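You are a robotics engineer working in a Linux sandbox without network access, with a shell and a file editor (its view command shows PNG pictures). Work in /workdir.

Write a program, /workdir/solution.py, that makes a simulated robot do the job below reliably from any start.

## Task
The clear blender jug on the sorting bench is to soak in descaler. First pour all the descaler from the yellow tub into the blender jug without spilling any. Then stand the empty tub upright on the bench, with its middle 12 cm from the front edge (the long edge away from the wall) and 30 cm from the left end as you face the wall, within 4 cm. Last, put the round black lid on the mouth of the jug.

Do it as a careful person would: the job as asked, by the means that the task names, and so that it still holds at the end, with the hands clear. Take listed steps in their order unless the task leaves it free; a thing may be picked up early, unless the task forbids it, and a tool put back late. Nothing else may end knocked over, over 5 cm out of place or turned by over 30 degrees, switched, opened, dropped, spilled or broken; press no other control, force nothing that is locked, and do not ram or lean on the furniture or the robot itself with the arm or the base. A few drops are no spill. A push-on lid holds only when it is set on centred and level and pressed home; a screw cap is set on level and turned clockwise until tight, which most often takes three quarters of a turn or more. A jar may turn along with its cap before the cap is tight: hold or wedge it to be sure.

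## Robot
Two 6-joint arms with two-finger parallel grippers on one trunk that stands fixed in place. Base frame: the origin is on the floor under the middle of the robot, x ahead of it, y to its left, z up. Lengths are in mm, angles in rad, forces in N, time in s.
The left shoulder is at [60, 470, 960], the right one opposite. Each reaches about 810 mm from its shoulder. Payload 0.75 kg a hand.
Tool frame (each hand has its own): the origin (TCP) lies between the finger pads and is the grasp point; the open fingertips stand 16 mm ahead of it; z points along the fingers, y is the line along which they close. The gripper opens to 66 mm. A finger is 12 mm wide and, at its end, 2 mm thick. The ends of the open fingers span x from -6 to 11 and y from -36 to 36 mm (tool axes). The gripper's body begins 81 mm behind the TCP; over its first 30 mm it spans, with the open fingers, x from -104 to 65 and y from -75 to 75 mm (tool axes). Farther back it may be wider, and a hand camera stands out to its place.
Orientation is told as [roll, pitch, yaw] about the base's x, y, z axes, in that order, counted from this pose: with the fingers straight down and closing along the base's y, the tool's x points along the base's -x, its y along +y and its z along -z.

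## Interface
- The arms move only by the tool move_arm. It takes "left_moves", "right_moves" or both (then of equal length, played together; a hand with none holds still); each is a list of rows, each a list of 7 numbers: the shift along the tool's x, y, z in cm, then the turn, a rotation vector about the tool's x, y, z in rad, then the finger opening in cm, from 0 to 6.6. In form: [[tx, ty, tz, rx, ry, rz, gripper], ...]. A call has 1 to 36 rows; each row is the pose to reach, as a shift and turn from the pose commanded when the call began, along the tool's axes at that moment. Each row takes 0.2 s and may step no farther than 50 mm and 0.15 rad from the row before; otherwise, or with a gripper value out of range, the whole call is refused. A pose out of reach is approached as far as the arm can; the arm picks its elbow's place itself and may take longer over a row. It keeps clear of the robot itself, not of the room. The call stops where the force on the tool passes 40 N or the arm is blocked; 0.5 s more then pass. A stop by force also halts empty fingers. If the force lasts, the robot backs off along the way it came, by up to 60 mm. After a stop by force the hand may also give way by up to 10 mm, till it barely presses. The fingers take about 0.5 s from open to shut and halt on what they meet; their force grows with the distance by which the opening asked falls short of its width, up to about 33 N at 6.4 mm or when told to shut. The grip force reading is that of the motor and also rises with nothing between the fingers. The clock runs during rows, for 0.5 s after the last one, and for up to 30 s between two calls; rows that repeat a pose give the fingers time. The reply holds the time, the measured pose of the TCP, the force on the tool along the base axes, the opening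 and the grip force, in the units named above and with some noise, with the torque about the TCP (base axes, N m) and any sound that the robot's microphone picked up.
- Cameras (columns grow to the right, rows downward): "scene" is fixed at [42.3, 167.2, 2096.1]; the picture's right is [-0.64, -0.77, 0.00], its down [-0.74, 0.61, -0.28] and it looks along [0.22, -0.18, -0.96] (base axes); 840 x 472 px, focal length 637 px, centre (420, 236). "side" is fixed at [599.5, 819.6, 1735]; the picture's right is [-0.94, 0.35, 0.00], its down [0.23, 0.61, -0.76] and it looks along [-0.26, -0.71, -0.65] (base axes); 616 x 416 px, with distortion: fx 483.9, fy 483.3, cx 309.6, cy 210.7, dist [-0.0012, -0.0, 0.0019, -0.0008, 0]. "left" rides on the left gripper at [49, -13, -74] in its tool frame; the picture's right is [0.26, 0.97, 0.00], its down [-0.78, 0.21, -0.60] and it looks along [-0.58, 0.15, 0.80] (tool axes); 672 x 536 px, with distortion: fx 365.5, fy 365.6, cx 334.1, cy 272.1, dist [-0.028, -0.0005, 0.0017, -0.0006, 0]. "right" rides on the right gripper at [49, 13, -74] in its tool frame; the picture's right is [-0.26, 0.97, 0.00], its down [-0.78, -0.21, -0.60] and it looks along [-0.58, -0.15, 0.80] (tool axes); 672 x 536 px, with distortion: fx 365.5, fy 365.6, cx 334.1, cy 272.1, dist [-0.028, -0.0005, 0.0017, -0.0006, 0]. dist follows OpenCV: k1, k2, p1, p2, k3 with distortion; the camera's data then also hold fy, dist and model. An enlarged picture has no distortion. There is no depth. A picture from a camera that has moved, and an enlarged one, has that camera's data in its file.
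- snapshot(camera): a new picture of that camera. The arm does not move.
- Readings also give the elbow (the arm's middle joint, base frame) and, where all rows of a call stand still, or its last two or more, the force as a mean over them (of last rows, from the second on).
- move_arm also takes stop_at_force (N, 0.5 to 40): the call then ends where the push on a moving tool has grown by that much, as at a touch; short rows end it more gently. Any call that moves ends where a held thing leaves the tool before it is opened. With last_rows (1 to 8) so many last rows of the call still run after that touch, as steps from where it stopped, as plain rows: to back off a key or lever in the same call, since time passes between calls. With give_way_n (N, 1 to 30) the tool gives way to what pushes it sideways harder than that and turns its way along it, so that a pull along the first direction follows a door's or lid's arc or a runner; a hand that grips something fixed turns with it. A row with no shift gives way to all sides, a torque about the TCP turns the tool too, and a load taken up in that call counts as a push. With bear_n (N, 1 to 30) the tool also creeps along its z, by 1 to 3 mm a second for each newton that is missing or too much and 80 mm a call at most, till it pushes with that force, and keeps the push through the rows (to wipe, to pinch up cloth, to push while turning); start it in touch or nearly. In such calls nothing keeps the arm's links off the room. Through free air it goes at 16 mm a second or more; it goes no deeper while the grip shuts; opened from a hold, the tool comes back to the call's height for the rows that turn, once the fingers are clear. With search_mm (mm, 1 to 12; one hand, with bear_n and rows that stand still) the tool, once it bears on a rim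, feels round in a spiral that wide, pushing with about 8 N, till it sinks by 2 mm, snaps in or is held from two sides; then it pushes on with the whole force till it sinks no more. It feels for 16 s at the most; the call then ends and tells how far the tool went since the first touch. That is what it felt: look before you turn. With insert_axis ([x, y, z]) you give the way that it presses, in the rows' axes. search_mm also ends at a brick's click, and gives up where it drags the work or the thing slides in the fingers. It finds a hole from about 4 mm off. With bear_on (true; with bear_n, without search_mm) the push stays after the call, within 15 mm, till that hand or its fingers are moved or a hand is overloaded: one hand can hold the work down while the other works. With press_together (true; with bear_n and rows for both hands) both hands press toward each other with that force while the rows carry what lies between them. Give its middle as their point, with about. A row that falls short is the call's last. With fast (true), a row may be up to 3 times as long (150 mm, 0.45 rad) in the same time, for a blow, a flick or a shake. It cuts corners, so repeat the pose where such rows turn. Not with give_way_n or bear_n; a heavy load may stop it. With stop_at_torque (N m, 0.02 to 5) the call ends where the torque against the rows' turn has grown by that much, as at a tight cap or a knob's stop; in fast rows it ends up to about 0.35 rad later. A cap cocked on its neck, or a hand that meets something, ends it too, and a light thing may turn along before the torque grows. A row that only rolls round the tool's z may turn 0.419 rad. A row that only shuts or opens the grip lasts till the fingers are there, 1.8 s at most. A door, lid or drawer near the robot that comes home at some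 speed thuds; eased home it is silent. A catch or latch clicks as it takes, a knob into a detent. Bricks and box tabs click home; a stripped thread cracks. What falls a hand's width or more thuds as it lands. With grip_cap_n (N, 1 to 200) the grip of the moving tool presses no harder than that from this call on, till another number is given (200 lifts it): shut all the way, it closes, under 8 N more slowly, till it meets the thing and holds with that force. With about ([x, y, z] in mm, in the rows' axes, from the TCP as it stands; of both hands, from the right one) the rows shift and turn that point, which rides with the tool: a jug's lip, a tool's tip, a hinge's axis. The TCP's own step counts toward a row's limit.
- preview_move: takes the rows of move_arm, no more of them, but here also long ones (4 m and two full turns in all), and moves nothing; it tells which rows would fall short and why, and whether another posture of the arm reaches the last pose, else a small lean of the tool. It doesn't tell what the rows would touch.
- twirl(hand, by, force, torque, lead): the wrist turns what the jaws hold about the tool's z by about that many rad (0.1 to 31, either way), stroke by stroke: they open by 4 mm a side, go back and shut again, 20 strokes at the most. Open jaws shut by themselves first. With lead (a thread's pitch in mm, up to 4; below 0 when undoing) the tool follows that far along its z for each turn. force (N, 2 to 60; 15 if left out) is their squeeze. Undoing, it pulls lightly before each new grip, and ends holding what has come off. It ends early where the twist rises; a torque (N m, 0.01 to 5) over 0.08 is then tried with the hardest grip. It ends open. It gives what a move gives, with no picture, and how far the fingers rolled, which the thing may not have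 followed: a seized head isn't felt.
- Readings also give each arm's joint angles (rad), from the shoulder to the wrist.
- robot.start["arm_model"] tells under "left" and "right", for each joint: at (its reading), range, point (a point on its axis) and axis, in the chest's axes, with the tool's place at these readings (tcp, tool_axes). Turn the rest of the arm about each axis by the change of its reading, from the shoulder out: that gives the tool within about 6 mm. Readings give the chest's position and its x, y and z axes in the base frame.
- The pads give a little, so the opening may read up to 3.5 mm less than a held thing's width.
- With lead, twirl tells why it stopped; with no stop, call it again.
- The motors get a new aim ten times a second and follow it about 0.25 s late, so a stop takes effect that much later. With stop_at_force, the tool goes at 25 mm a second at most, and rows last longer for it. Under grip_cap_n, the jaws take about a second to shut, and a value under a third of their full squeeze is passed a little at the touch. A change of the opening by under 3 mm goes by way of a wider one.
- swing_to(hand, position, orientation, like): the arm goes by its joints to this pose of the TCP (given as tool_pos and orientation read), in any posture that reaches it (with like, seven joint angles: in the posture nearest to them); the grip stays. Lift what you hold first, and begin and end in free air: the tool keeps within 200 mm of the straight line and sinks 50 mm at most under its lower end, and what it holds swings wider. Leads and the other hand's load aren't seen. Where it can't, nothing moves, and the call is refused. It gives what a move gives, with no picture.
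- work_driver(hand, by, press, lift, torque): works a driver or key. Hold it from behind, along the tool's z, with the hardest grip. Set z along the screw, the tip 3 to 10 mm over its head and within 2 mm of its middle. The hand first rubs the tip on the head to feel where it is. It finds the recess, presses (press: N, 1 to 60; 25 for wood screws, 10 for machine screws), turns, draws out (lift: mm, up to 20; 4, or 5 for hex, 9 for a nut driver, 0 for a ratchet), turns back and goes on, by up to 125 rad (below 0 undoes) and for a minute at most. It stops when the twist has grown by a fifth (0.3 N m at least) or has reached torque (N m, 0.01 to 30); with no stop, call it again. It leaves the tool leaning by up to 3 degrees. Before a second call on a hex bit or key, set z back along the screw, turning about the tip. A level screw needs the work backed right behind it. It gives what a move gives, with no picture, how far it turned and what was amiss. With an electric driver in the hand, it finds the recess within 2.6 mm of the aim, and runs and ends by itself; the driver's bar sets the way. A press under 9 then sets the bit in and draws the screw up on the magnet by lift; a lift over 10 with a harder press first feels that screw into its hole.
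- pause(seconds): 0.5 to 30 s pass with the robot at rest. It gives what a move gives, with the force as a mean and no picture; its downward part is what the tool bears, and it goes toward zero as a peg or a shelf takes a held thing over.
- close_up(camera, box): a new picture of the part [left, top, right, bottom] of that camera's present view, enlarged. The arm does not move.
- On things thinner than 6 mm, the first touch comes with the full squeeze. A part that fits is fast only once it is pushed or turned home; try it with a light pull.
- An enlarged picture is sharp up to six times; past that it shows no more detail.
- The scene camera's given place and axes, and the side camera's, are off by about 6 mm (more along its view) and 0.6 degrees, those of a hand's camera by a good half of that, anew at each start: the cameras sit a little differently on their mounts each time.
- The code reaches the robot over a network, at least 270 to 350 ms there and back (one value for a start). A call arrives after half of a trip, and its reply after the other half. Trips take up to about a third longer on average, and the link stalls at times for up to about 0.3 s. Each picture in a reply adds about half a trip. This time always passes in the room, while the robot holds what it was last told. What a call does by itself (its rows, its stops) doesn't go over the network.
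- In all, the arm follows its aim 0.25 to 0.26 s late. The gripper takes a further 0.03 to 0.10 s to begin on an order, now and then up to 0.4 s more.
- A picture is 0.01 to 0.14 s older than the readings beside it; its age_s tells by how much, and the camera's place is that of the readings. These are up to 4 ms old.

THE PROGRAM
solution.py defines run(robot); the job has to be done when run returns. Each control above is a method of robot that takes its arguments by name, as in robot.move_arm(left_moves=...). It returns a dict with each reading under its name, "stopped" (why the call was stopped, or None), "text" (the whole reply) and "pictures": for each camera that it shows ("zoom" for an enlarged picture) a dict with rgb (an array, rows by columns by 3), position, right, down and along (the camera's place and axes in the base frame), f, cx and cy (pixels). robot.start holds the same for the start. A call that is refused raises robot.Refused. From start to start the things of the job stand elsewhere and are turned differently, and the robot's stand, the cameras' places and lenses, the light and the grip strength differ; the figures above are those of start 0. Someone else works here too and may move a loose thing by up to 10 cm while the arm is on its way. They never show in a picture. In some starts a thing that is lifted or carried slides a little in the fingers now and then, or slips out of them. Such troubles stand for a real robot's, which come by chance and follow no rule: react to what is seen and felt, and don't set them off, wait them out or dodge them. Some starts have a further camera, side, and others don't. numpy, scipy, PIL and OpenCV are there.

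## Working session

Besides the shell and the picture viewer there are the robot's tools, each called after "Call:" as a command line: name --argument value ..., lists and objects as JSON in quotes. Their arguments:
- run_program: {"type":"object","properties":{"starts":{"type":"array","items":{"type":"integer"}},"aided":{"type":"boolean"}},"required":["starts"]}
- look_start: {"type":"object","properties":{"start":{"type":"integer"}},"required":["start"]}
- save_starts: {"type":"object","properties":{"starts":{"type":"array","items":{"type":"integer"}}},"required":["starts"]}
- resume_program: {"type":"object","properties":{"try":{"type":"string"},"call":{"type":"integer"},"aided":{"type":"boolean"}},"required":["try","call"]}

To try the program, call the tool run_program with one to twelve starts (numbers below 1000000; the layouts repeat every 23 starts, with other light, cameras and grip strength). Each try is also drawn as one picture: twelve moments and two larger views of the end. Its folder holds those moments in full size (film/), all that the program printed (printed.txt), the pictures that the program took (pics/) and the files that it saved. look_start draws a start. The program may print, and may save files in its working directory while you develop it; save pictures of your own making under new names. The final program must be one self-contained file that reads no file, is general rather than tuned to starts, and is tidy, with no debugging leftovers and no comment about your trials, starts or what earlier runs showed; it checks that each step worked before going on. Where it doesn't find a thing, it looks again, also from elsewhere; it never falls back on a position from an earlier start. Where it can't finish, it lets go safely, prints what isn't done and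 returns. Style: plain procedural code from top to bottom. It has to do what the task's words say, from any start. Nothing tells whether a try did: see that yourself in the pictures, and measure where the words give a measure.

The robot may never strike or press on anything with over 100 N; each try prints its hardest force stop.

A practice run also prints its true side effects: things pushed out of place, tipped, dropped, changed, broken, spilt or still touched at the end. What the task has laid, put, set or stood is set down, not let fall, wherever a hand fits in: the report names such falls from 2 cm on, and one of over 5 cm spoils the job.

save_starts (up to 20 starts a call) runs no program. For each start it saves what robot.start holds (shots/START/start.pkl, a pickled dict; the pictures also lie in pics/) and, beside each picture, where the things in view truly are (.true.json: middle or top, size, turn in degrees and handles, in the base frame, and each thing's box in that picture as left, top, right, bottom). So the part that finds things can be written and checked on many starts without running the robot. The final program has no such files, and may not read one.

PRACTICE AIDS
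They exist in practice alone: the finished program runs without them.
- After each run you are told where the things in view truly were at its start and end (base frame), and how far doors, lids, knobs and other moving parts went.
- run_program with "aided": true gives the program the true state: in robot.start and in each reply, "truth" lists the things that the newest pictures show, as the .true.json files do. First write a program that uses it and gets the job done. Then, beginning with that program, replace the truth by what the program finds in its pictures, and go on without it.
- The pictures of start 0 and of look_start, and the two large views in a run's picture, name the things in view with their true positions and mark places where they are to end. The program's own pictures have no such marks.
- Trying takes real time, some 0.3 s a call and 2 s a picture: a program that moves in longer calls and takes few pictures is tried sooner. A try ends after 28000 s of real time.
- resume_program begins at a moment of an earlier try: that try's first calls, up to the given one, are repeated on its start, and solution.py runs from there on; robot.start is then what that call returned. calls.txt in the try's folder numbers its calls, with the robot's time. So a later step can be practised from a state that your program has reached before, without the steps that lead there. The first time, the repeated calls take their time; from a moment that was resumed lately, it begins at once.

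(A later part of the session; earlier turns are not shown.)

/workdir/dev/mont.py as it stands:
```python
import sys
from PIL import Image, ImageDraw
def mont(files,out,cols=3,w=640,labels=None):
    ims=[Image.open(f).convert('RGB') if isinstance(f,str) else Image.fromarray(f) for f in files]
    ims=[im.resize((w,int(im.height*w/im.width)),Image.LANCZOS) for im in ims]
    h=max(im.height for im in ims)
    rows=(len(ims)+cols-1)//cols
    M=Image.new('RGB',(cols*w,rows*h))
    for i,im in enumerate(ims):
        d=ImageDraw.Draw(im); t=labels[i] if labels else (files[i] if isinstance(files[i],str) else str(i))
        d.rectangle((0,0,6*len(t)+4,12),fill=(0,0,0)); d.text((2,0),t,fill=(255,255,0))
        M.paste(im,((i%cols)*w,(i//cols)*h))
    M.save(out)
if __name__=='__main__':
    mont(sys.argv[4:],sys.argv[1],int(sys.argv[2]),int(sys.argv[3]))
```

```bash
cd /workdir && cat runs/012_start0/log.txt
```

```text
== pour_descaler #0
== go_home #0
 fit #2 tub scene q 0.76 n 324 d [-3.8  3.4  0. ] [-0.  -0.  -0.1] at [405.2 -72.8 900. ] tilt 0.0 TRUE [383. -68. 900.] yaw -4.0 tilt 0
 fit #3 cone scene q 1.00 n 71 d [-4.5 -1.2  0. ] [ 0. -0.  0.] at [345.5 178.8 963. ] tilt 0.0 TRUE [324.  182.3 963. ] yaw -47.0 tilt 0
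 fit #3 rim scene q 0.96 n 111 d [-0.1  0.2  0. ] [-0.  0. -0.] at [345.4 179.  963. ] tilt 0.0 TRUE [324.  182.3 963. ] yaw -47.0 tilt 0
 fit #4 lid scene q 0.68 n 229 d [ 3.5 -1.7  0. ] [-0. -0. -0.] at [673.5  70.3 879.5] tilt 0.0 TRUE [646.  76. 879.] yaw -120.0 tilt 0
survey bench [ 496. -126.  860.] yaw 0 
survey scale [ 364. -294.  860.] yaw 0 
survey tub [405.2 -72.8 860. ] yaw 176 TRUE [383. -68. 900.] yaw -4.0 tilt 0
survey jug [345.4 179.  860. ] yaw -51 TRUE [324.  182.3 963. ] yaw -47.0 tilt 0
survey lid [673.5  70.3 860. ] yaw -0 TRUE [646.  76. 879.] yaw -120.0 tilt 0
choose tub 60 (1.0, 'left', array([ 0. , 48.6, 65. ]), 'lean 42', 'dn', array([ 429. ,  239.5, 1104.2]))
== pick_up #4
   #5 left n29 t34.6 [ 356.6  -18.3 1006.6] F [-7.5 21.3 -3.7] w 40.0 0.0 
   #6 left n3 t36.2 [ 357.   -21.7 1009.7] F [ 0.8 -0.3  3.7] w 40.0 0.1 
 fit #7 tub hand q 0.96 n 113 d [-15.    7.2  -0. ] [-1.4  0.3  2.3] at [390.2 -65.6 900. ] tilt 1.5 TRUE [383. -68. 900.] yaw -4.0 tilt 0
   #8 left n6 t39.2 [364.7 -17.3 971.9] F [-0.5 -2.1  6.2] w 40.0 0.1 
 fit #9 tub hand q 0.95 n 108 d [-2.2  0.8  0.6] [ 0.5 -0.2  0. ] at [388.  -64.8 900.6] tilt 0.9 TRUE [383. -68. 900.] yaw -4.0 tilt 0
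   #10 left n5 t41.8 [381.8 -14.8 937.1] F [-0.6 -1.6  5.1] w 40.0 0.0 
 fit #11 tub hand q 0.78 n 94 d [ 1.4 -0.3 -0. ] [ 0.2  0.4 -0.1] at [389.3 -65.  900.5] tilt 0.9 TRUE [383. -68. 900.] yaw -4.0 tilt 0
   #12 left n3 t43.9 [391.  -13.3 920.1] F [-9.  18.7  0.9] w 40.0 0.0 
 fit #13 tub hand q 0.38 n 76 d [ 0.3 -0.4  0.2] [-0.3 -0.3 -0.2] at [389.7 -65.4 900.8] tilt 1.1 TRUE [383. -68. 900.] yaw -4.0 tilt 0
PRINT Trouble: the left camera does not show the tub where it should be.
== clear_away #13
   #14 left n13 t48.1 [342.3 -13.2 983.4] F [ 1.1  0.4 -8.8] w 40.0 0.0 
== go_home #14
   #15 left n30 t56.0 [ 296.4  479.1 1159.2] F [-7.7 -1.9 -9. ] w 40.0 0.0 
   #16 left n3 t57.5 [ 299.9  469.7 1156.9] F [-9.3  1.5 -8.8] w 40.0 0.1 
== pour_descaler #16
== go_home #16
 fit #18 tub scene q 0.76 n 324 d [-3.6  3.3  0. ] [-0. -0. -0.] at [404.4 -72.6 900. ] tilt 0.0 TRUE [382. -68. 900.] yaw -4.0 tilt 0
 fit #19 cone scene q 1.00 n 71 d [-4.4 -1.2  0. ] [ 0. -0.  0.] at [345.6 178.8 963. ] tilt 0.0 TRUE [324.  182.3 963. ] yaw -47.0 tilt 0
 fit #19 rim scene q 0.95 n 111 d [-0.2  0.2  0. ] [-0.  0. -0.] at [345.4 179.  963. ] tilt 0.0 TRUE [324.  182.3 963. ] yaw -47.0 tilt 0
 fit #20 lid scene q 0.68 n 229 d [ 3.5 -1.7  0. ] [-0. -0. -0.] at [673.5  70.3 879.5] tilt 0.0 TRUE [646.  76. 879.] yaw -120.0 tilt 0
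survey bench [ 496. -126.  860.] yaw 0 
survey scale [ 364. -294.  860.] yaw 0 
survey tub [404.4 -72.6 860. ] yaw 176 TRUE [382. -68. 900.] yaw -4.0 tilt 0
survey jug [345.4 179.  860. ] yaw -51 TRUE [324.  182.3 963. ] yaw -47.0 tilt 0
survey lid [673.5  70.3 860. ] yaw -0 TRUE [646.  76. 879.] yaw -120.0 tilt 0
choose tub 60 (1.0, 'left', array([ 0. , 48.6, 65. ]), 'lean 42', 'dn', array([ 429. ,  239.5, 1104.2]))
== pick_up #20
   #21 left n29 t86.1 [ 360.6  -18.  1004.1] F [-6.  21.1 -5.3] w 40.0 0.1 
   #22 left n3 t87.6 [ 357.   -20.4 1004. ] F [-0.9  2.1 -0.4] w 40.0 0.0 
 fit #23 tub hand q 0.95 n 117 d [-14.6   7.3   0.1] [-1.4  0.4  2.2] at [389.8 -65.3 900.1] tilt 1.4 TRUE [382. -68. 900.] yaw -4.0 tilt 0
   #24 left n5 t90.4 [363.  -17.7 972.9] F [ 2.4 -8.2  4.2] w 40.0 0.0 
 fit #25 tub hand q 0.95 n 110 d [-2.5  0.9  0.4] [ 0.4 -0.2  0.2] at [387.3 -64.5 900.5] tilt 1.0 TRUE [382. -68. 900.] yaw -4.0 tilt 0
   #26 left n5 t93.1 [381.  -15.3 942.3] F [-0.2 -2.4  6.2] w 40.0 0.1 
 fit #27 tub hand q 0.84 n 97 d [ 0.7 -0.8 -0.3] [-0.2 -0.1 -0. ] at [388.  -65.3 900.1] tilt 1.2 TRUE [382. -68. 900.] yaw -4.0 tilt 0
   #28 left n3 t95.4 [389.4 -13.8 919.3] F [-8.  18.1 -0.1] w 40.0 0.0 
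 fit #29 tub hand q 0.85 n 75 d [-0.3 -0.4  0.1] [-0.  -0.4 -0.2] at [387.7 -65.7 900.2] tilt 1.3 TRUE [382. -68. 900.] yaw -4.0 tilt 0
   #30 left n3 t97.6 [390.1 -15.3 920.4] F [-6.5 13.9 -0.5] w 40.0 0.1 
 fit #31 tub hand q 0.64 n 78 d [-0.2 -0.5 -0.5] [ 0.2 -0.6  0.2] at [387.5 -66.1 899.7] tilt 1.4 TRUE [382. -68. 900.] yaw -4.0 tilt 0
   #32 left n4 t100.3 [390.3 -16.1 921.4] F [-6.3 17.9 -0.2] w 2.6 33.0 
 fit #33 tub hand q 0.58 n 58 d [-2.2  0.7  0.5] [0.2 0.2 0. ] at [385.3 -65.5 900.2] tilt 1.1 TRUE [382. -66. 900.] yaw -4.0 tilt 0
   #34 left n8 t103.5 [389.5 -13.6 929.1] F [-2.   6.8 -9.8] w 2.6 33.1 
 fit #35 tub hand q 0.58 n 57 d [0.6 0.1 0.1] [-0.2  0.3  0. ] at [ 18.  -49.1  13.9] tilt 138.5 TRUE [382. -62. 906.] yaw -4.0 tilt 3
check_hold: held tub [383.5 -61.7 905.1] tilt 2.4 TRUE [382. -62. 906.] yaw -4.0 tilt 3 bias [-0.6  0.7  0.5] shift [0. 0. 0.]
 fit #36 tub scene q 0.98 n 52 d [20.3 -5.6  0.3] [ 0.4 -0.1 -2.3] at [403.8 -67.3 905.4] tilt 2.8 TRUE [382. -62. 906.] yaw -4.0 tilt 3
align_scene: held tub [383.5 -61.7 905.1] tilt 2.4 TRUE [382. -62. 906.] yaw -4.0 tilt 3 bias [-0.6  0.7  0.5] shift [-20.3   5.6   0. ]
== aim_tub #36
== carry #36
   #37 left n23 t114.8 [ 378.2    7.  1118.6] F [  0.2   0.2 -13. ] w 2.6 33.3 
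   #38 left n23 t120.3 [ 444.7  226.1 1177.6] F [14.6 -6.4  3.7] w 2.6 33.5 
 fit #39 tub hand q 0.70 n 61 d [-1.1 -0.3  0.3] [-0.1  0.6 -0.2] at [ 16.8 -49.4  14.2] tilt 137.8 TRUE [ 405.  244. 1147.] yaw -105.0 tilt 15
check_hold: held tub [ 403.5  243.8 1147.4] tilt 14.1 TRUE [ 405.  244. 1147.] yaw -105.0 tilt 15 bias [-0.6  0.7  0.5] shift [-20.3   5.6   0. ]
 fit #40 tub scene q 0.77 n 214 d [1.6 2.7 1.5] [-1.  -2.2 -1.9] at [ 405.1  246.5 1148.9] tilt 15.8 TRUE [ 405.  244. 1147.] yaw -105.0 tilt 15
align_scene: held tub [ 403.5  243.8 1147.4] tilt 14.1 TRUE [ 405.  244. 1147.] yaw -105.0 tilt 15 bias [-0.6  0.7  0.5] shift [-21.9   2.9   0. ]
== jug_has_stayed #40
 fit #41 cone scene q 1.00 n 71 d [ 0.1 -0.3  0. ] [ 0. -0.  0.] at [323.6 181.6 963. ] tilt 0.0 TRUE [324.  182.3 963. ] yaw -47.0 tilt 0
 fit #41 rim scene q 0.98 n 64 d [-0.   0.2 -0. ] [-0. -0. -0.] at [323.5 181.8 963. ] tilt 0.0 TRUE [324.  182.3 963. ] yaw -47.0 tilt 0
   #42 left n3 t124.3 [ 438.6  220.3 1171. ] F [20.7 -6.8 10.1] w 2.6 33.0 
== tip #42
   #43 left n13 t127.8 [ 414.6  202.3 1196.5] F [ 19.4 -10.1  12.7] w 2.6 33.1 
 fit #44 tub hand q 0.66 n 60 d [-0.3 -0.1 -0.7] [-0.1  0.4 -0.1] at [ 16.6 -49.5  13.5] tilt 137.4 TRUE [ 385.  227. 1161.] yaw -101.0 tilt 36
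check_hold: held tub [ 383.2  227.8 1160.9] tilt 35.5 TRUE [ 385.  227. 1161.] yaw -101.0 tilt 36 bias [-0.6  0.7  0.5] shift [-21.9   2.9   0. ]
 fit #45 tub scene q 1.00 n 60 d [-0.7  0.3  0.4] [ 0.3 -0.3 -1.6] at [ 382.5  228.1 1161.3] tilt 35.9 TRUE [ 385.  227. 1161.] yaw -101.0 tilt 36
align_scene: held tub [ 383.2  227.8 1160.9] tilt 35.5 TRUE [ 385.  227. 1161.] yaw -101.0 tilt 36 bias [-0.6  0.7  0.5] shift [-21.2   2.7   0. ]
== jug_has_stayed #45
 fit #46 cone scene q 1.00 n 71 d [ 0.  -0.2  0. ] [ 0. -0. -0.] at [324.3 181.3 963. ] tilt 0.0 TRUE [324.  182.3 963. ] yaw -47.0 tilt 0
 fit #46 rim scene q 0.96 n 48 d [-0.2  0.1 -0. ] [-0. -0. -0.] at [324.1 181.5 963. ] tilt 0.0 TRUE [324.  182.3 963. ] yaw -47.0 tilt 0
   #47 left n3 t131.8 [ 415.4  203.2 1196.5] F [ 16.6 -10.6  10.9] w 2.6 33.5 
== tip #47
   #48 left n25 t137.7 [ 380.7  182.3 1210. ] F [ 13.  -12.2  10.7] w 2.6 32.6 
   #49 left n25 t143.6 [ 355.   170.6 1207.1] F [  7.1 -14.2   8.5] w 2.3 33.2 
   #50 left n25 t149.4 [ 325.4  158.8 1211. ] F [2.2 0.2 3.5] w 2.3 32.9 
== tip #51
   #52 left n33 t161.8 [ 441.5  218.4 1170.2] F [-18.8   6.2 -15.9] w 2.3 33.4 
 fit #53 tub hand q 0.72 n 58 d [ 1.1 -0.1 -0.7] [ 0.1 -0.5 -0.1] at [ 17.7 -49.5  12.9] tilt 137.9 TRUE [ 402.  238. 1141.] yaw -106.0 tilt 16
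check_hold: held tub [ 400.8  239.5 1141.4] tilt 15.2 TRUE [ 402.  238. 1141.] yaw -106.0 tilt 16 bias [-0.6  0.7  0.5] shift [-21.2   2.7   0. ]
== stand_tub #53
== put_down #53
== carry #53
   #54 left n30 t172.6 [ 376.3   85.4 1257.9] F [ -8.9  14.4 -17.9] w 2.3 32.8 
   #55 left n30 t179.4 [338.   -8.7 953.9] F [-4.  11.4  0.3] w 2.3 33.0 
 fit #56 tub hand q 0.58 n 58 d [0.7 0.  0.3] [-0.1  0.1  0. ] at [ 18.4 -49.5  13.2] tilt 137.8 TRUE [340. -58. 931.] yaw 7.0 tilt 1
check_hold: held tub [341.  -58.4 932. ] tilt 0.6 TRUE [340. -58. 931.] yaw 7.0 tilt 1 bias [-0.6  0.7  0.5] shift [-21.2   2.7   0. ]
   #57 left n3 t181.7 [341.4  -5.8 941.5] F [-0.7  3.1  1.9] w 2.3 33.2 
== lower #57
   #58 left n1 t182.8 [342.   -4.5 940.2] F [ 0.  -3.9  4.7] w 2.3 32.8 
   #59 left n1 t183.8 [342.3  -4.9 937.5] F [-0.8 -2.2  3.8] w 2.3 33.0 
   #60 left n1 t184.9 [342.6  -5.2 934.9] F [-1.  -2.3  4.2] w 2.3 33.5 
   #61 left n1 t186.1 [342.6  -5.3 931.6] F [ 0.1 -4.9  4.3] w 2.3 33.2 
   #62 left n1 t187.1 [342.8  -5.6 929.9] F [ 0.2 -2.5  4.5] w 2.3 33.5 
   #63 left n1 t188.2 [343.   -5.7 927.2] F [ 0.2 -1.8  4.4] w 2.3 33.0 
   #64 left n1 t189.2 [343.4  -5.1 924.6] F [ 0.9 -4.2  4.3] w 2.3 33.0 
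   #65 left n1 t190.3 [343.4  -5.2 923.9] F [-1.5  0.7  5. ] w 2.3 33.5 
   #66 left n1 t191.4 [343.8  -5.6 923.1] F [ 0.1 -4.4  7.7] w 2.3 33.2 
   #67 left n1 t192.4 [344.2  -5.9 922.8] F [-0.8 -4.7  8.2] w 2.3 33.2 
lowered True: held tub [348.5 -55.6 901.1] tilt 0.7 TRUE [347. -56. 901.] yaw 8.0 tilt 1 bias [-0.6  0.7  0.5] shift [-21.2   2.7   0. ]
== let_go #68
   #69 left n4 t194.8 [344.   -4.9 918.9] F [-1.9  4.7  3.4] w 40.4 0.0 
   #70 left n13 t198.4 [293.6 -13.1 978.9] F [ 1.1  1.4 -8.7] w 40.4 0.1 
== go_home #70
   #71 left n28 t205.9 [ 300.6  477.8 1156.8] F [ 5.7 -0.3  6.7] w 40.4 0.1 
   #72 left n3 t207.4 [ 300.7  471.1 1156.3] F [3.2 1.7 1.5] w 40.4 0.1 
 fit #74 tub scene q 0.77 n 324 d [-4.   2.8  0. ] [-0.  -0.   0.6] at [341.6 -58.1 900. ] tilt 0.0 TRUE [341. -56. 900.] yaw 9.0 tilt 0
survey bench [ 474.8 -123.3  860. ] yaw 0 
survey scale [ 342.8 -291.3  860. ] yaw 0 
survey tub [341.6 -58.1 860. ] yaw 9 TRUE [341. -56. 900.] yaw 9.0 tilt 0
survey jug [324.1 181.5 860. ] yaw -51 TRUE [324.  182.3 963. ] yaw -47.0 tilt 0
survey lid [652.3  72.9 860. ] yaw -0 TRUE [646.  76. 879.] yaw -120.0 tilt 0
== cover_jug #74
== go_home #74
 fit #76 cone scene q 0.99 n 71 d [ 0.2 -5.2  0. ] [ 0. -0.  0.] at [325.  181.4 963. ] tilt 0.0 TRUE [324.  182.3 963. ] yaw -47.0 tilt 0
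 fit #76 rim scene q 0.95 n 111 d [-0.8  0.2  0. ] [-0.  0. -0.] at [324.2 181.6 963. ] tilt 0.0 TRUE [324.  182.3 963. ] yaw -47.0 tilt 0
 fit #77 lid scene q 0.67 n 229 d [ 3.5 -1.7  0. ] [-0. -0. -0.] at [652.3  72.9 879.5] tilt 0.0 TRUE [646.  76. 879.] yaw -120.0 tilt 0
survey bench [ 474.8 -123.3  860. ] yaw 0 
survey scale [ 342.8 -291.3  860. ] yaw 0 
survey tub [341.6 -58.1 860. ] yaw 9 TRUE [341. -56. 900.] yaw 9.0 tilt 0
survey jug [324.2 181.6 860. ] yaw -51 TRUE [324.  182.3 963. ] yaw -47.0 tilt 0
survey lid [652.3  72.9 860. ] yaw -0 TRUE [646.  76. 879.] yaw -120.0 tilt 0
choose lid 26 (0.9, 'left', array([-6.8, -0. , 47.2]), 'lean 55', 'dn', array([ 324.2,  181.6, 1083. ]))
== pick_up #77
   #78 left n24 t219.6 [614.4 138.9 982.2] F [-18.3   7.5   0.1] w 66.0 0.0 
   #79 left n3 t221.0 [617.9 135.6 986.4] F [-0.9  1.6  3.8] w 66.0 0.0 
 fit #80 lid scene q 0.62 n 169 d [-0.1 -0.2  0. ] [ 0.  0. -0.] at [652.3  72.8 879.5] tilt 0.0 TRUE [646.  76. 879.] yaw -120.0 tilt 0
 fit #81 lid hand q 0.50 n 149 d [-3.6  2.2  5. ] [ 1.5  2.6 -0. ] at [648.7  75.1 884.5] tilt 3.0 TRUE [646.  76. 879.] yaw -120.0 tilt 0
   #82 left n6 t224.8 [630.7 109.8 948.6] F [-23.4   9.9  -0.5] w 66.0 0.1 
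 fit #83 lid hand q 0.59 n 172 d [ 1.2 -1.6 -2.5] [-0.3 -0.1 -0. ] at [649.9  73.5 882. ] tilt 2.8 TRUE [646.  76. 879.] yaw -120.0 tilt 0
   #84 left n5 t227.4 [642.2  85.6 920.9] F [-22.3  12.    1.8] w 66.0 0.0 
 fit #85 lid hand q 0.56 n 162 d [-1.6  0.1 -1.9] [-1.9 -0.6  0. ] at [648.3  73.7 880.1] tilt 2.0 TRUE [646.  76. 879.] yaw -120.0 tilt 0
   #86 left n3 t229.7 [647.8  79.5 910.2] F [-7.6  4.6  4.7] w 66.0 0.0 
 fit #87 lid hand q 0.54 n 154 d [-1.   0.1 -0.9] [-1.1  0.2  0. ] at [647.4  73.7 879.1] tilt 2.8 TRUE [646.  76. 879.] yaw -120.0 tilt 0
   #88 left n3 t232.2 [644.6  78.3 902.1] F [ 8.4 -4.   3.3] w 66.0 0.0 
 fit #89 lid hand q 0.75 n 140 d [ 0.4 -0.4 -0.4] [ 0.1  0.6 -0. ] at [647.8  73.3 878.7] tilt 3.2 TRUE [646.  76. 879.] yaw -120.0 tilt 0
   #90 left n4 t235.0 [644.8  78.6 901.7] F [-3.1  0.9  3.5] w 50.7 33.0 
 fit #91 lid hand q 0.51 n 134 d [ 1.  -1.4 -0.6] [0.  0.4 0. ] at [648.8  71.9 878.2] tilt 3.6 TRUE [646.  76. 880.] yaw -120.0 tilt 0
   #92 left n8 t238.4 [641.8  80.3 903.4] F [-4.6  1.2 -8.5] w 50.7 33.0 
 fit #93 lid hand q 0.70 n 132 d [ 0.2  0.  -0.5] [-0.1 -0.8  0.1] at [15.2  1.3 19.1] tilt 125.1 TRUE [643.  78. 881.] yaw -120.0 tilt 2
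check_hold: held lid [646.   75.2 879.9] tilt 1.5 TRUE [643.  78. 881.] yaw -120.0 tilt 2 bias [-2.  -0.1  3. ] shift [-21.2   2.7   0. ]
 fit #94 lid scene q 0.97 n 94 d [ 2.4 -0.4 -0.4] [-0.9 -2.1  0. ] at [648.5  74.9 879.5] tilt 0.8 TRUE [643.  78. 882.] yaw -120.0 tilt 2
align_scene: held lid [646.   75.2 879.9] tilt 1.5 TRUE [643.  78. 882.] yaw -120.0 tilt 2 bias [-2.  -0.1  3. ] shift [-23.6   3.    0. ]
== aim_lid #94
== carry #94
   #95 left n22 t247.6 [ 537.2  191.2 1099.3] F [ 1.8 -1.5 -8.3] w 50.7 32.6 
   #96 left n22 t252.9 [ 321.9  282.  1140.3] F [15.5 -3.9  3.8] w 50.7 32.8 
 fit #97 lid hand q 0.69 n 133 d [ 0.4  0.1 -0.7] [-0.  -0.1  0.1] at [15.6  1.4 18.5] tilt 125.2 TRUE [ 321.  279. 1117.] yaw -170.0 tilt 1
check_hold: held lid [ 321.9  275.3 1117. ] tilt 1.7 TRUE [ 321.  279. 1117.] yaw -170.0 tilt 1 bias [-2.  -0.1  3. ] shift [-23.6   3.    0. ]
== jug_has_stayed #97
 fit #98 cone scene q 0.92 n 71 d [ 0.9 -0.4  0. ] [ 0. -0.  0.] at [322.7 181.5 963. ] tilt 0.0 TRUE [324.  182.3 963. ] yaw -47.0 tilt 0
 fit #98 rim scene q 0.95 n 66 d [-0.9  0.2  0. ] [ 0. -0.  0.] at [321.8 181.7 963. ] tilt 0.0 TRUE [324.  182.3 963. ] yaw -47.0 tilt 0
   #99 left n15 t258.5 [ 315.8  191.3 1128.9] F [-11.7   6.6  -6.7] w 50.7 32.8 
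 fit #100 lid hand q 0.52 n 131 d [-0.5  0.2 -0.4] [-0.1 -0.6  0.2] at [15.2  1.6 18.1] tilt 125.8 TRUE [ 315.  188. 1106.] yaw -170.0 tilt 1
check_hold: held lid [ 315.7  185.2 1106. ] tilt 1.0 TRUE [ 315.  188. 1106.] yaw -170.0 tilt 1 bias [-2.  -0.1  3. ] shift [-23.6   3.    0. ]
 fit #101 lid scene q 0.91 n 132 d [-4.4  2.7  0.3] [ 0.2 -0.8  0. ] at [ 311.3  187.9 1106.4] tilt 1.7 TRUE [ 315.  188. 1106.] yaw -170.0 tilt 1
align_scene: held lid [ 315.7  185.2 1106. ] tilt 1.0 TRUE [ 315.  188. 1106.] yaw -170.0 tilt 1 bias [-2.  -0.1  3. ] shift [-19.3   0.3   0. ]
   #102 left n3 t261.8 [ 326.   184.5 1119.3] F [-10.    5.5  -4.9] w 50.7 33.0 
 fit #103 lid scene q 0.91 n 133 d [ 0.5 -0.1  0.3] [ 0.2 -0.7 -0. ] at [ 326.2  178.4 1096.8] tilt 1.1 TRUE [ 325.  181. 1096.] yaw -169.0 tilt 1
align_scene: held lid [ 325.7  178.5 1096.4] tilt 0.3 TRUE [ 325.  181. 1096.] yaw -169.0 tilt 1 bias [-2.  -0.1  3. ] shift [-19.7   0.4   0. ]
   #104 left n3 t264.2 [ 326.6  184.1 1119.7] F [-6.8  4.2 -2.5] w 50.7 33.2 
   #105 left n3 t265.6 [ 326.5  184.8 1119.7] F [-6.5  0.4 -1. ] w 50.7 32.9 
 fit #106 lid scene q 0.92 n 133 d [-0.5  0.1  0.3] [ 0.3 -0.6  0. ] at [ 325.6  178.8 1097.1] tilt 0.6 TRUE [ 325.  182. 1097.] yaw -170.0 tilt 1
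align_scene: held lid [ 326.1  178.6 1096.9] tilt 0.3 TRUE [ 325.  182. 1097.] yaw -170.0 tilt 1 bias [-2.  -0.1  3. ] shift [-19.2   0.3   0. ]
== lower #106
   #107 left n1 t267.6 [ 326.3  184.6 1119.1] F [ 1.4 -1.   5. ] w 50.7 33.1 
   #108 left n1 t268.7 [ 326.   184.9 1116.7] F [ 2.1 -1.2  6.1] w 50.7 32.2 
   #109 left n1 t269.8 [ 325.9  184.8 1114.2] F [1.3 0.5 5.3] w 50.7 33.3 
   #110 left n1 t270.8 [ 326.   185.  1111.4] F [1.7 0.1 5.1] w 50.7 33.1 
   #111 left n1 t271.9 [ 327.   184.7 1108.4] F [0.9 1.7 6.5] w 50.7 33.1 
   #112 left n1 t272.9 [ 326.4  184.9 1106.1] F [2.  0.7 5.4] w 50.7 32.7 
   #113 left n1 t274.0 [ 326.4  185.  1103.3] F [2.  0.5 6.3] w 50.7 33.2 
   #114 left n1 t275.1 [ 326.3  184.9 1100.7] F [1.7 0.6 4.8] w 50.7 32.9 
   #115 left n1 t276.1 [ 326.4  184.9 1098.1] F [0.8 0.4 5.4] w 50.7 32.9 
   #116 left n1 t277.2 [ 326.2  184.9 1096.6] F [1.7 0.7 5.9] w 50.7 32.9 
   #117 left n1 t278.3 [ 326.1  184.3 1095.7] F [2.5 0.5 6.4] w 50.7 32.6 
   #118 left n1 t279.4 [ 326.2  184.  1095.5] F [ 3.5  1.2 11.9] w 50.7 33.1 
lowered True: held lid [ 325.8  177.6 1072.7] tilt 1.0 TRUE [ 325.  181. 1072.] yaw -170.0 tilt 0 bias [-2.  -0.1  3. ] shift [-19.2   0.3   0. ]
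== let_go #119
   #120 left n4 t282.5 [ 326.2  183.9 1095.6] F [-2.7  1.2 -0.2] w 65.7 0.0 
   #121 left n13 t286.0 [ 351.1  244.4 1162.9] F [-14.2   2.5  -8.8] w 65.7 0.1 
== go_home #121
   #122 left n28 t292.9 [ 304.9  468.6 1155.2] F [ 9.1 -0.7  4.2] w 65.7 0.0 
   #123 left n3 t294.4 [ 300.1  471.5 1158.5] F [11.7 -0.4  9.5] w 65.7 0.1 
 fit #124 lid scene q 0.86 n 229 d [ 0.  -1.1  0. ] [ 0.2 -1.1 -0. ] at [ 326.3  177.8 1072.5] tilt 1.1 TRUE [ 325.  181. 1072.] yaw -170.0 tilt 0
== stand_tub #124
== go_home #124
 fit #126 tub scene q 0.78 n 324 d [-3.7  2.7  0. ] [-0.  -0.   4.6] at [343.5 -60.5 900. ] tilt 0.0 TRUE [341. -56. 900.] yaw 9.0 tilt 0
survey bench [ 476.8 -125.7  860. ] yaw 0 
survey scale [ 344.8 -293.7  860. ] yaw 0 
survey tub [343.5 -60.5 860. ] yaw 9 TRUE [341. -56. 900.] yaw 9.0 tilt 0
survey jug [326.2 179.  860. ] yaw -51 TRUE [324.  182.3 963. ] yaw -47.0 tilt 0
survey lid [ 326.6  177.9 1053. ] yaw -0 TRUE [ 325.  181. 1072.] yaw -170.0 tilt 0
```

View /workdir/runs/012_start0/film.png

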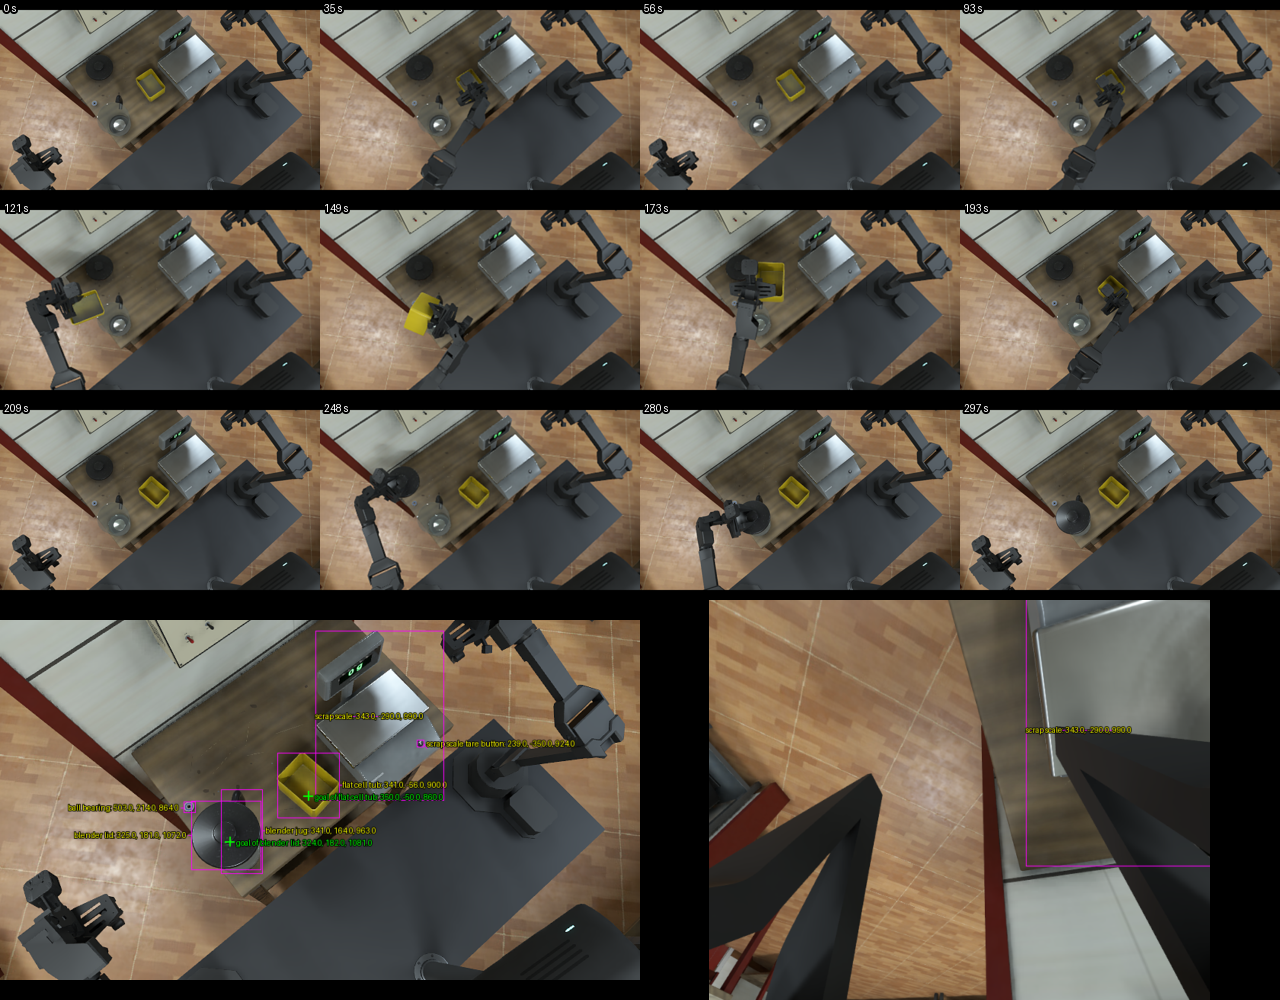

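```bash
cd /workdir && R=runs/012_start0; python3 dev/mont.py out/m1.png 4 500 $R/fit007_tub.jpg $R/fit011_tub.jpg $R/fit013_tub.jpg $R/fit033_tub.jpg $R/fit039_tub.jpg $R/fit044_tub.jpg $R/fit053_tub.jpg $R/fit081_lid.jpg $R/fit087_lid.jpg $R/fit100_lid.jpg $R/fit106_lid.jpg $R/fit124_lid.jpg; head -30 $R/calls.txt; ls -la --time-style=full-iso $R/pics | awk '{print $7,$9}' | grep png | head -30; ls -la --time-style=full-iso $R/*.jpg | awk '{print $7,$9}'; nproc; uptime
```

```text
1 0.2 s snapshot
2 0.9 s close_up
3 5.6 s close_up
4 6.8 s close_up
5 34.6 s move_arm
6 36.2 s move_arm
7 36.6 s snapshot
8 39.2 s move_arm
9 39.5 s snapshot
10 41.8 s move_arm
11 42.1 s snapshot
12 43.9 s move_arm
13 44.3 s snapshot
14 48.1 s move_arm
15 56.0 s move_arm
16 57.5 s move_arm
17 57.9 s snapshot
18 58.5 s close_up
19 59.5 s close_up
20 60.5 s close_up
21 86.1 s move_arm
22 87.6 s move_arm
23 88.0 s snapshot
24 90.4 s move_arm
25 90.8 s snapshot
26 93.1 s move_arm
27 93.5 s snapshot
28 95.4 s move_arm
29 95.7 s snapshot
30 97.6 s move_arm
00:00:00.000000000 000_left.png
00:00:00.000000000 000_right.png
00:00:00.000000000 000_scene.png
00:00:00.000000000 000_side.png
00:00:00.000000000 001_scene.png
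00:00:00.000000000 002_zoom.png
00:00:00.000000000 003_zoom.png
00:00:00.000000000 005_zoom.png
00:00:00.000000000 009_left.png
00:00:00.000000000 011_left.png
00:00:00.000000000 014_left.png
00:00:00.000000000 016_left.png
00:00:00.000000000 022_scene.png
00:00:00.000000000 023_zoom.png
00:00:00.000000000 024_zoom.png
00:00:00.000000000 025_zoom.png
00:00:00.000000000 029_left.png
00:00:00.000000000 031_left.png
00:00:00.000000000 034_left.png
00:00:00.000000000 036_left.png
00:00:00.000000000 038_left.png
00:00:00.000000000 041_left.png
00:00:00.000000000 043_left.png
00:00:00.000000000 044_zoom.png
00:00:00.000000000 048_left.png
00:00:00.000000000 049_zoom.png
00:00:00.000000000 051_zoom.png
00:00:00.000000000 054_left.png
00:00:00.000000000 056_zoom.png
00:00:00.000000000 057_zoom.png
06:24:52.946109761 runs/012_start0/fit002_tub.jpg
06:25:01.687090272 runs/012_start0/fit003_cone.jpg
06:25:01.875907300 runs/012_start0/fit003_rim.jpg
06:25:04.187090272 runs/012_start0/fit004_lid.jpg
06:25:50.453729134 runs/012_start0/fit007_tub.jpg
06:25:55.561218660 runs/012_start0/fit009_tub.jpg
06:26:01.739090272 runs/012_start0/fit011_tub.jpg
06:26:06.191090272 runs/012_start0/fit013_tub.jpg
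06:26:26.653291009 runs/012_start0/fit018_tub.jpg
06:26:28.951090272 runs/012_start0/fit019_cone.jpg
06:26:29.123090272 runs/012_start0/fit019_rim.jpg
06:26:31.375668118 runs/012_start0/fit020_lid.jpg
06:27:17.059090272 runs/012_start0/fit023_tub.jpg
06:27:21.655090272 runs/012_start0/fit025_tub.jpg
06:27:26.252682125 runs/012_start0/fit027_tub.jpg
06:27:29.936348853 runs/012_start0/fit029_tub.jpg
06:27:33.802087359 runs/012_start0/fit031_tub.jpg
06:27:40.089978425 runs/012_start0/fit033_tub.jpg
06:27:46.587090272 runs/012_start0/fit035_tub.jpg
06:27:49.147090272 runs/012_start0/fit036_tub.jpg
06:28:17.575090272 runs/012_start0/fit039_tub.jpg
06:28:19.703090272 runs/012_start0/fit040_tub.jpg
06:28:21.659090272 runs/012_start0/fit041_cone.jpg
06:28:21.843090272 runs/012_start0/fit041_rim.jpg
06:28:33.627090272 runs/012_start0/fit044_tub.jpg
06:28:36.459090272 runs/012_start0/fit045_tub.jpg
06:28:39.155090272 runs/012_start0/fit046_cone.jpg
06:28:39.314030366 runs/012_start0/fit046_rim.jpg
06:30:51.521288186 runs/012_start0/fit053_tub.jpg
06:31:21.056754313 runs/012_start0/fit056_tub.jpg
06:32:02.713313481 runs/012_start0/fit074_tub.jpg
06:32:06.791090272 runs/012_start0/fit076_cone.jpg
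06:32:06.955090272 runs/012_start0/fit076_rim.jpg
06:32:09.232804188 runs/012_start0/fit077_lid.jpg
06:32:24.559090272 runs/012_start0/fit080_lid.jpg
06:32:27.141222338 runs/012_start0/fit081_lid.jpg
06:32:31.709229419 runs/012_start0/fit083_lid.jpg
06:32:36.111090272 runs/012_start0/fit085_lid.jpg
06:32:40.117679826 runs/012_start0/fit087_lid.jpg
06:32:44.345289539 runs/012_start0/fit089_lid.jpg
06:32:49.923090272 runs/012_start0/fit091_lid.jpg
06:32:55.635090272 runs/012_start0/fit093_lid.jpg
06:32:57.756206981 runs/012_start0/fit094_lid.jpg
06:33:21.087977337 runs/012_start0/fit097_lid.jpg
06:33:23.179090272 runs/012_start0/fit098_cone.jpg
06:33:23.367090272 runs/012_start0/fit098_rim.jpg
06:33:30.363090272 runs/012_start0/fit100_lid.jpg
06:33:32.663090272 runs/012_start0/fit101_lid.jpg
06:33:37.183090272 runs/012_start0/fit103_lid.jpg
06:33:43.212696420 runs/012_start0/fit106_lid.jpg
06:34:30.434157338 runs/012_start0/fit124_lid.jpg
06:34:34.289406477 runs/012_start0/fit126_tub.jpg
2
 06:36:13 up  2:01,  0 users,  load average: 0.04, 0.14, 0.29
```

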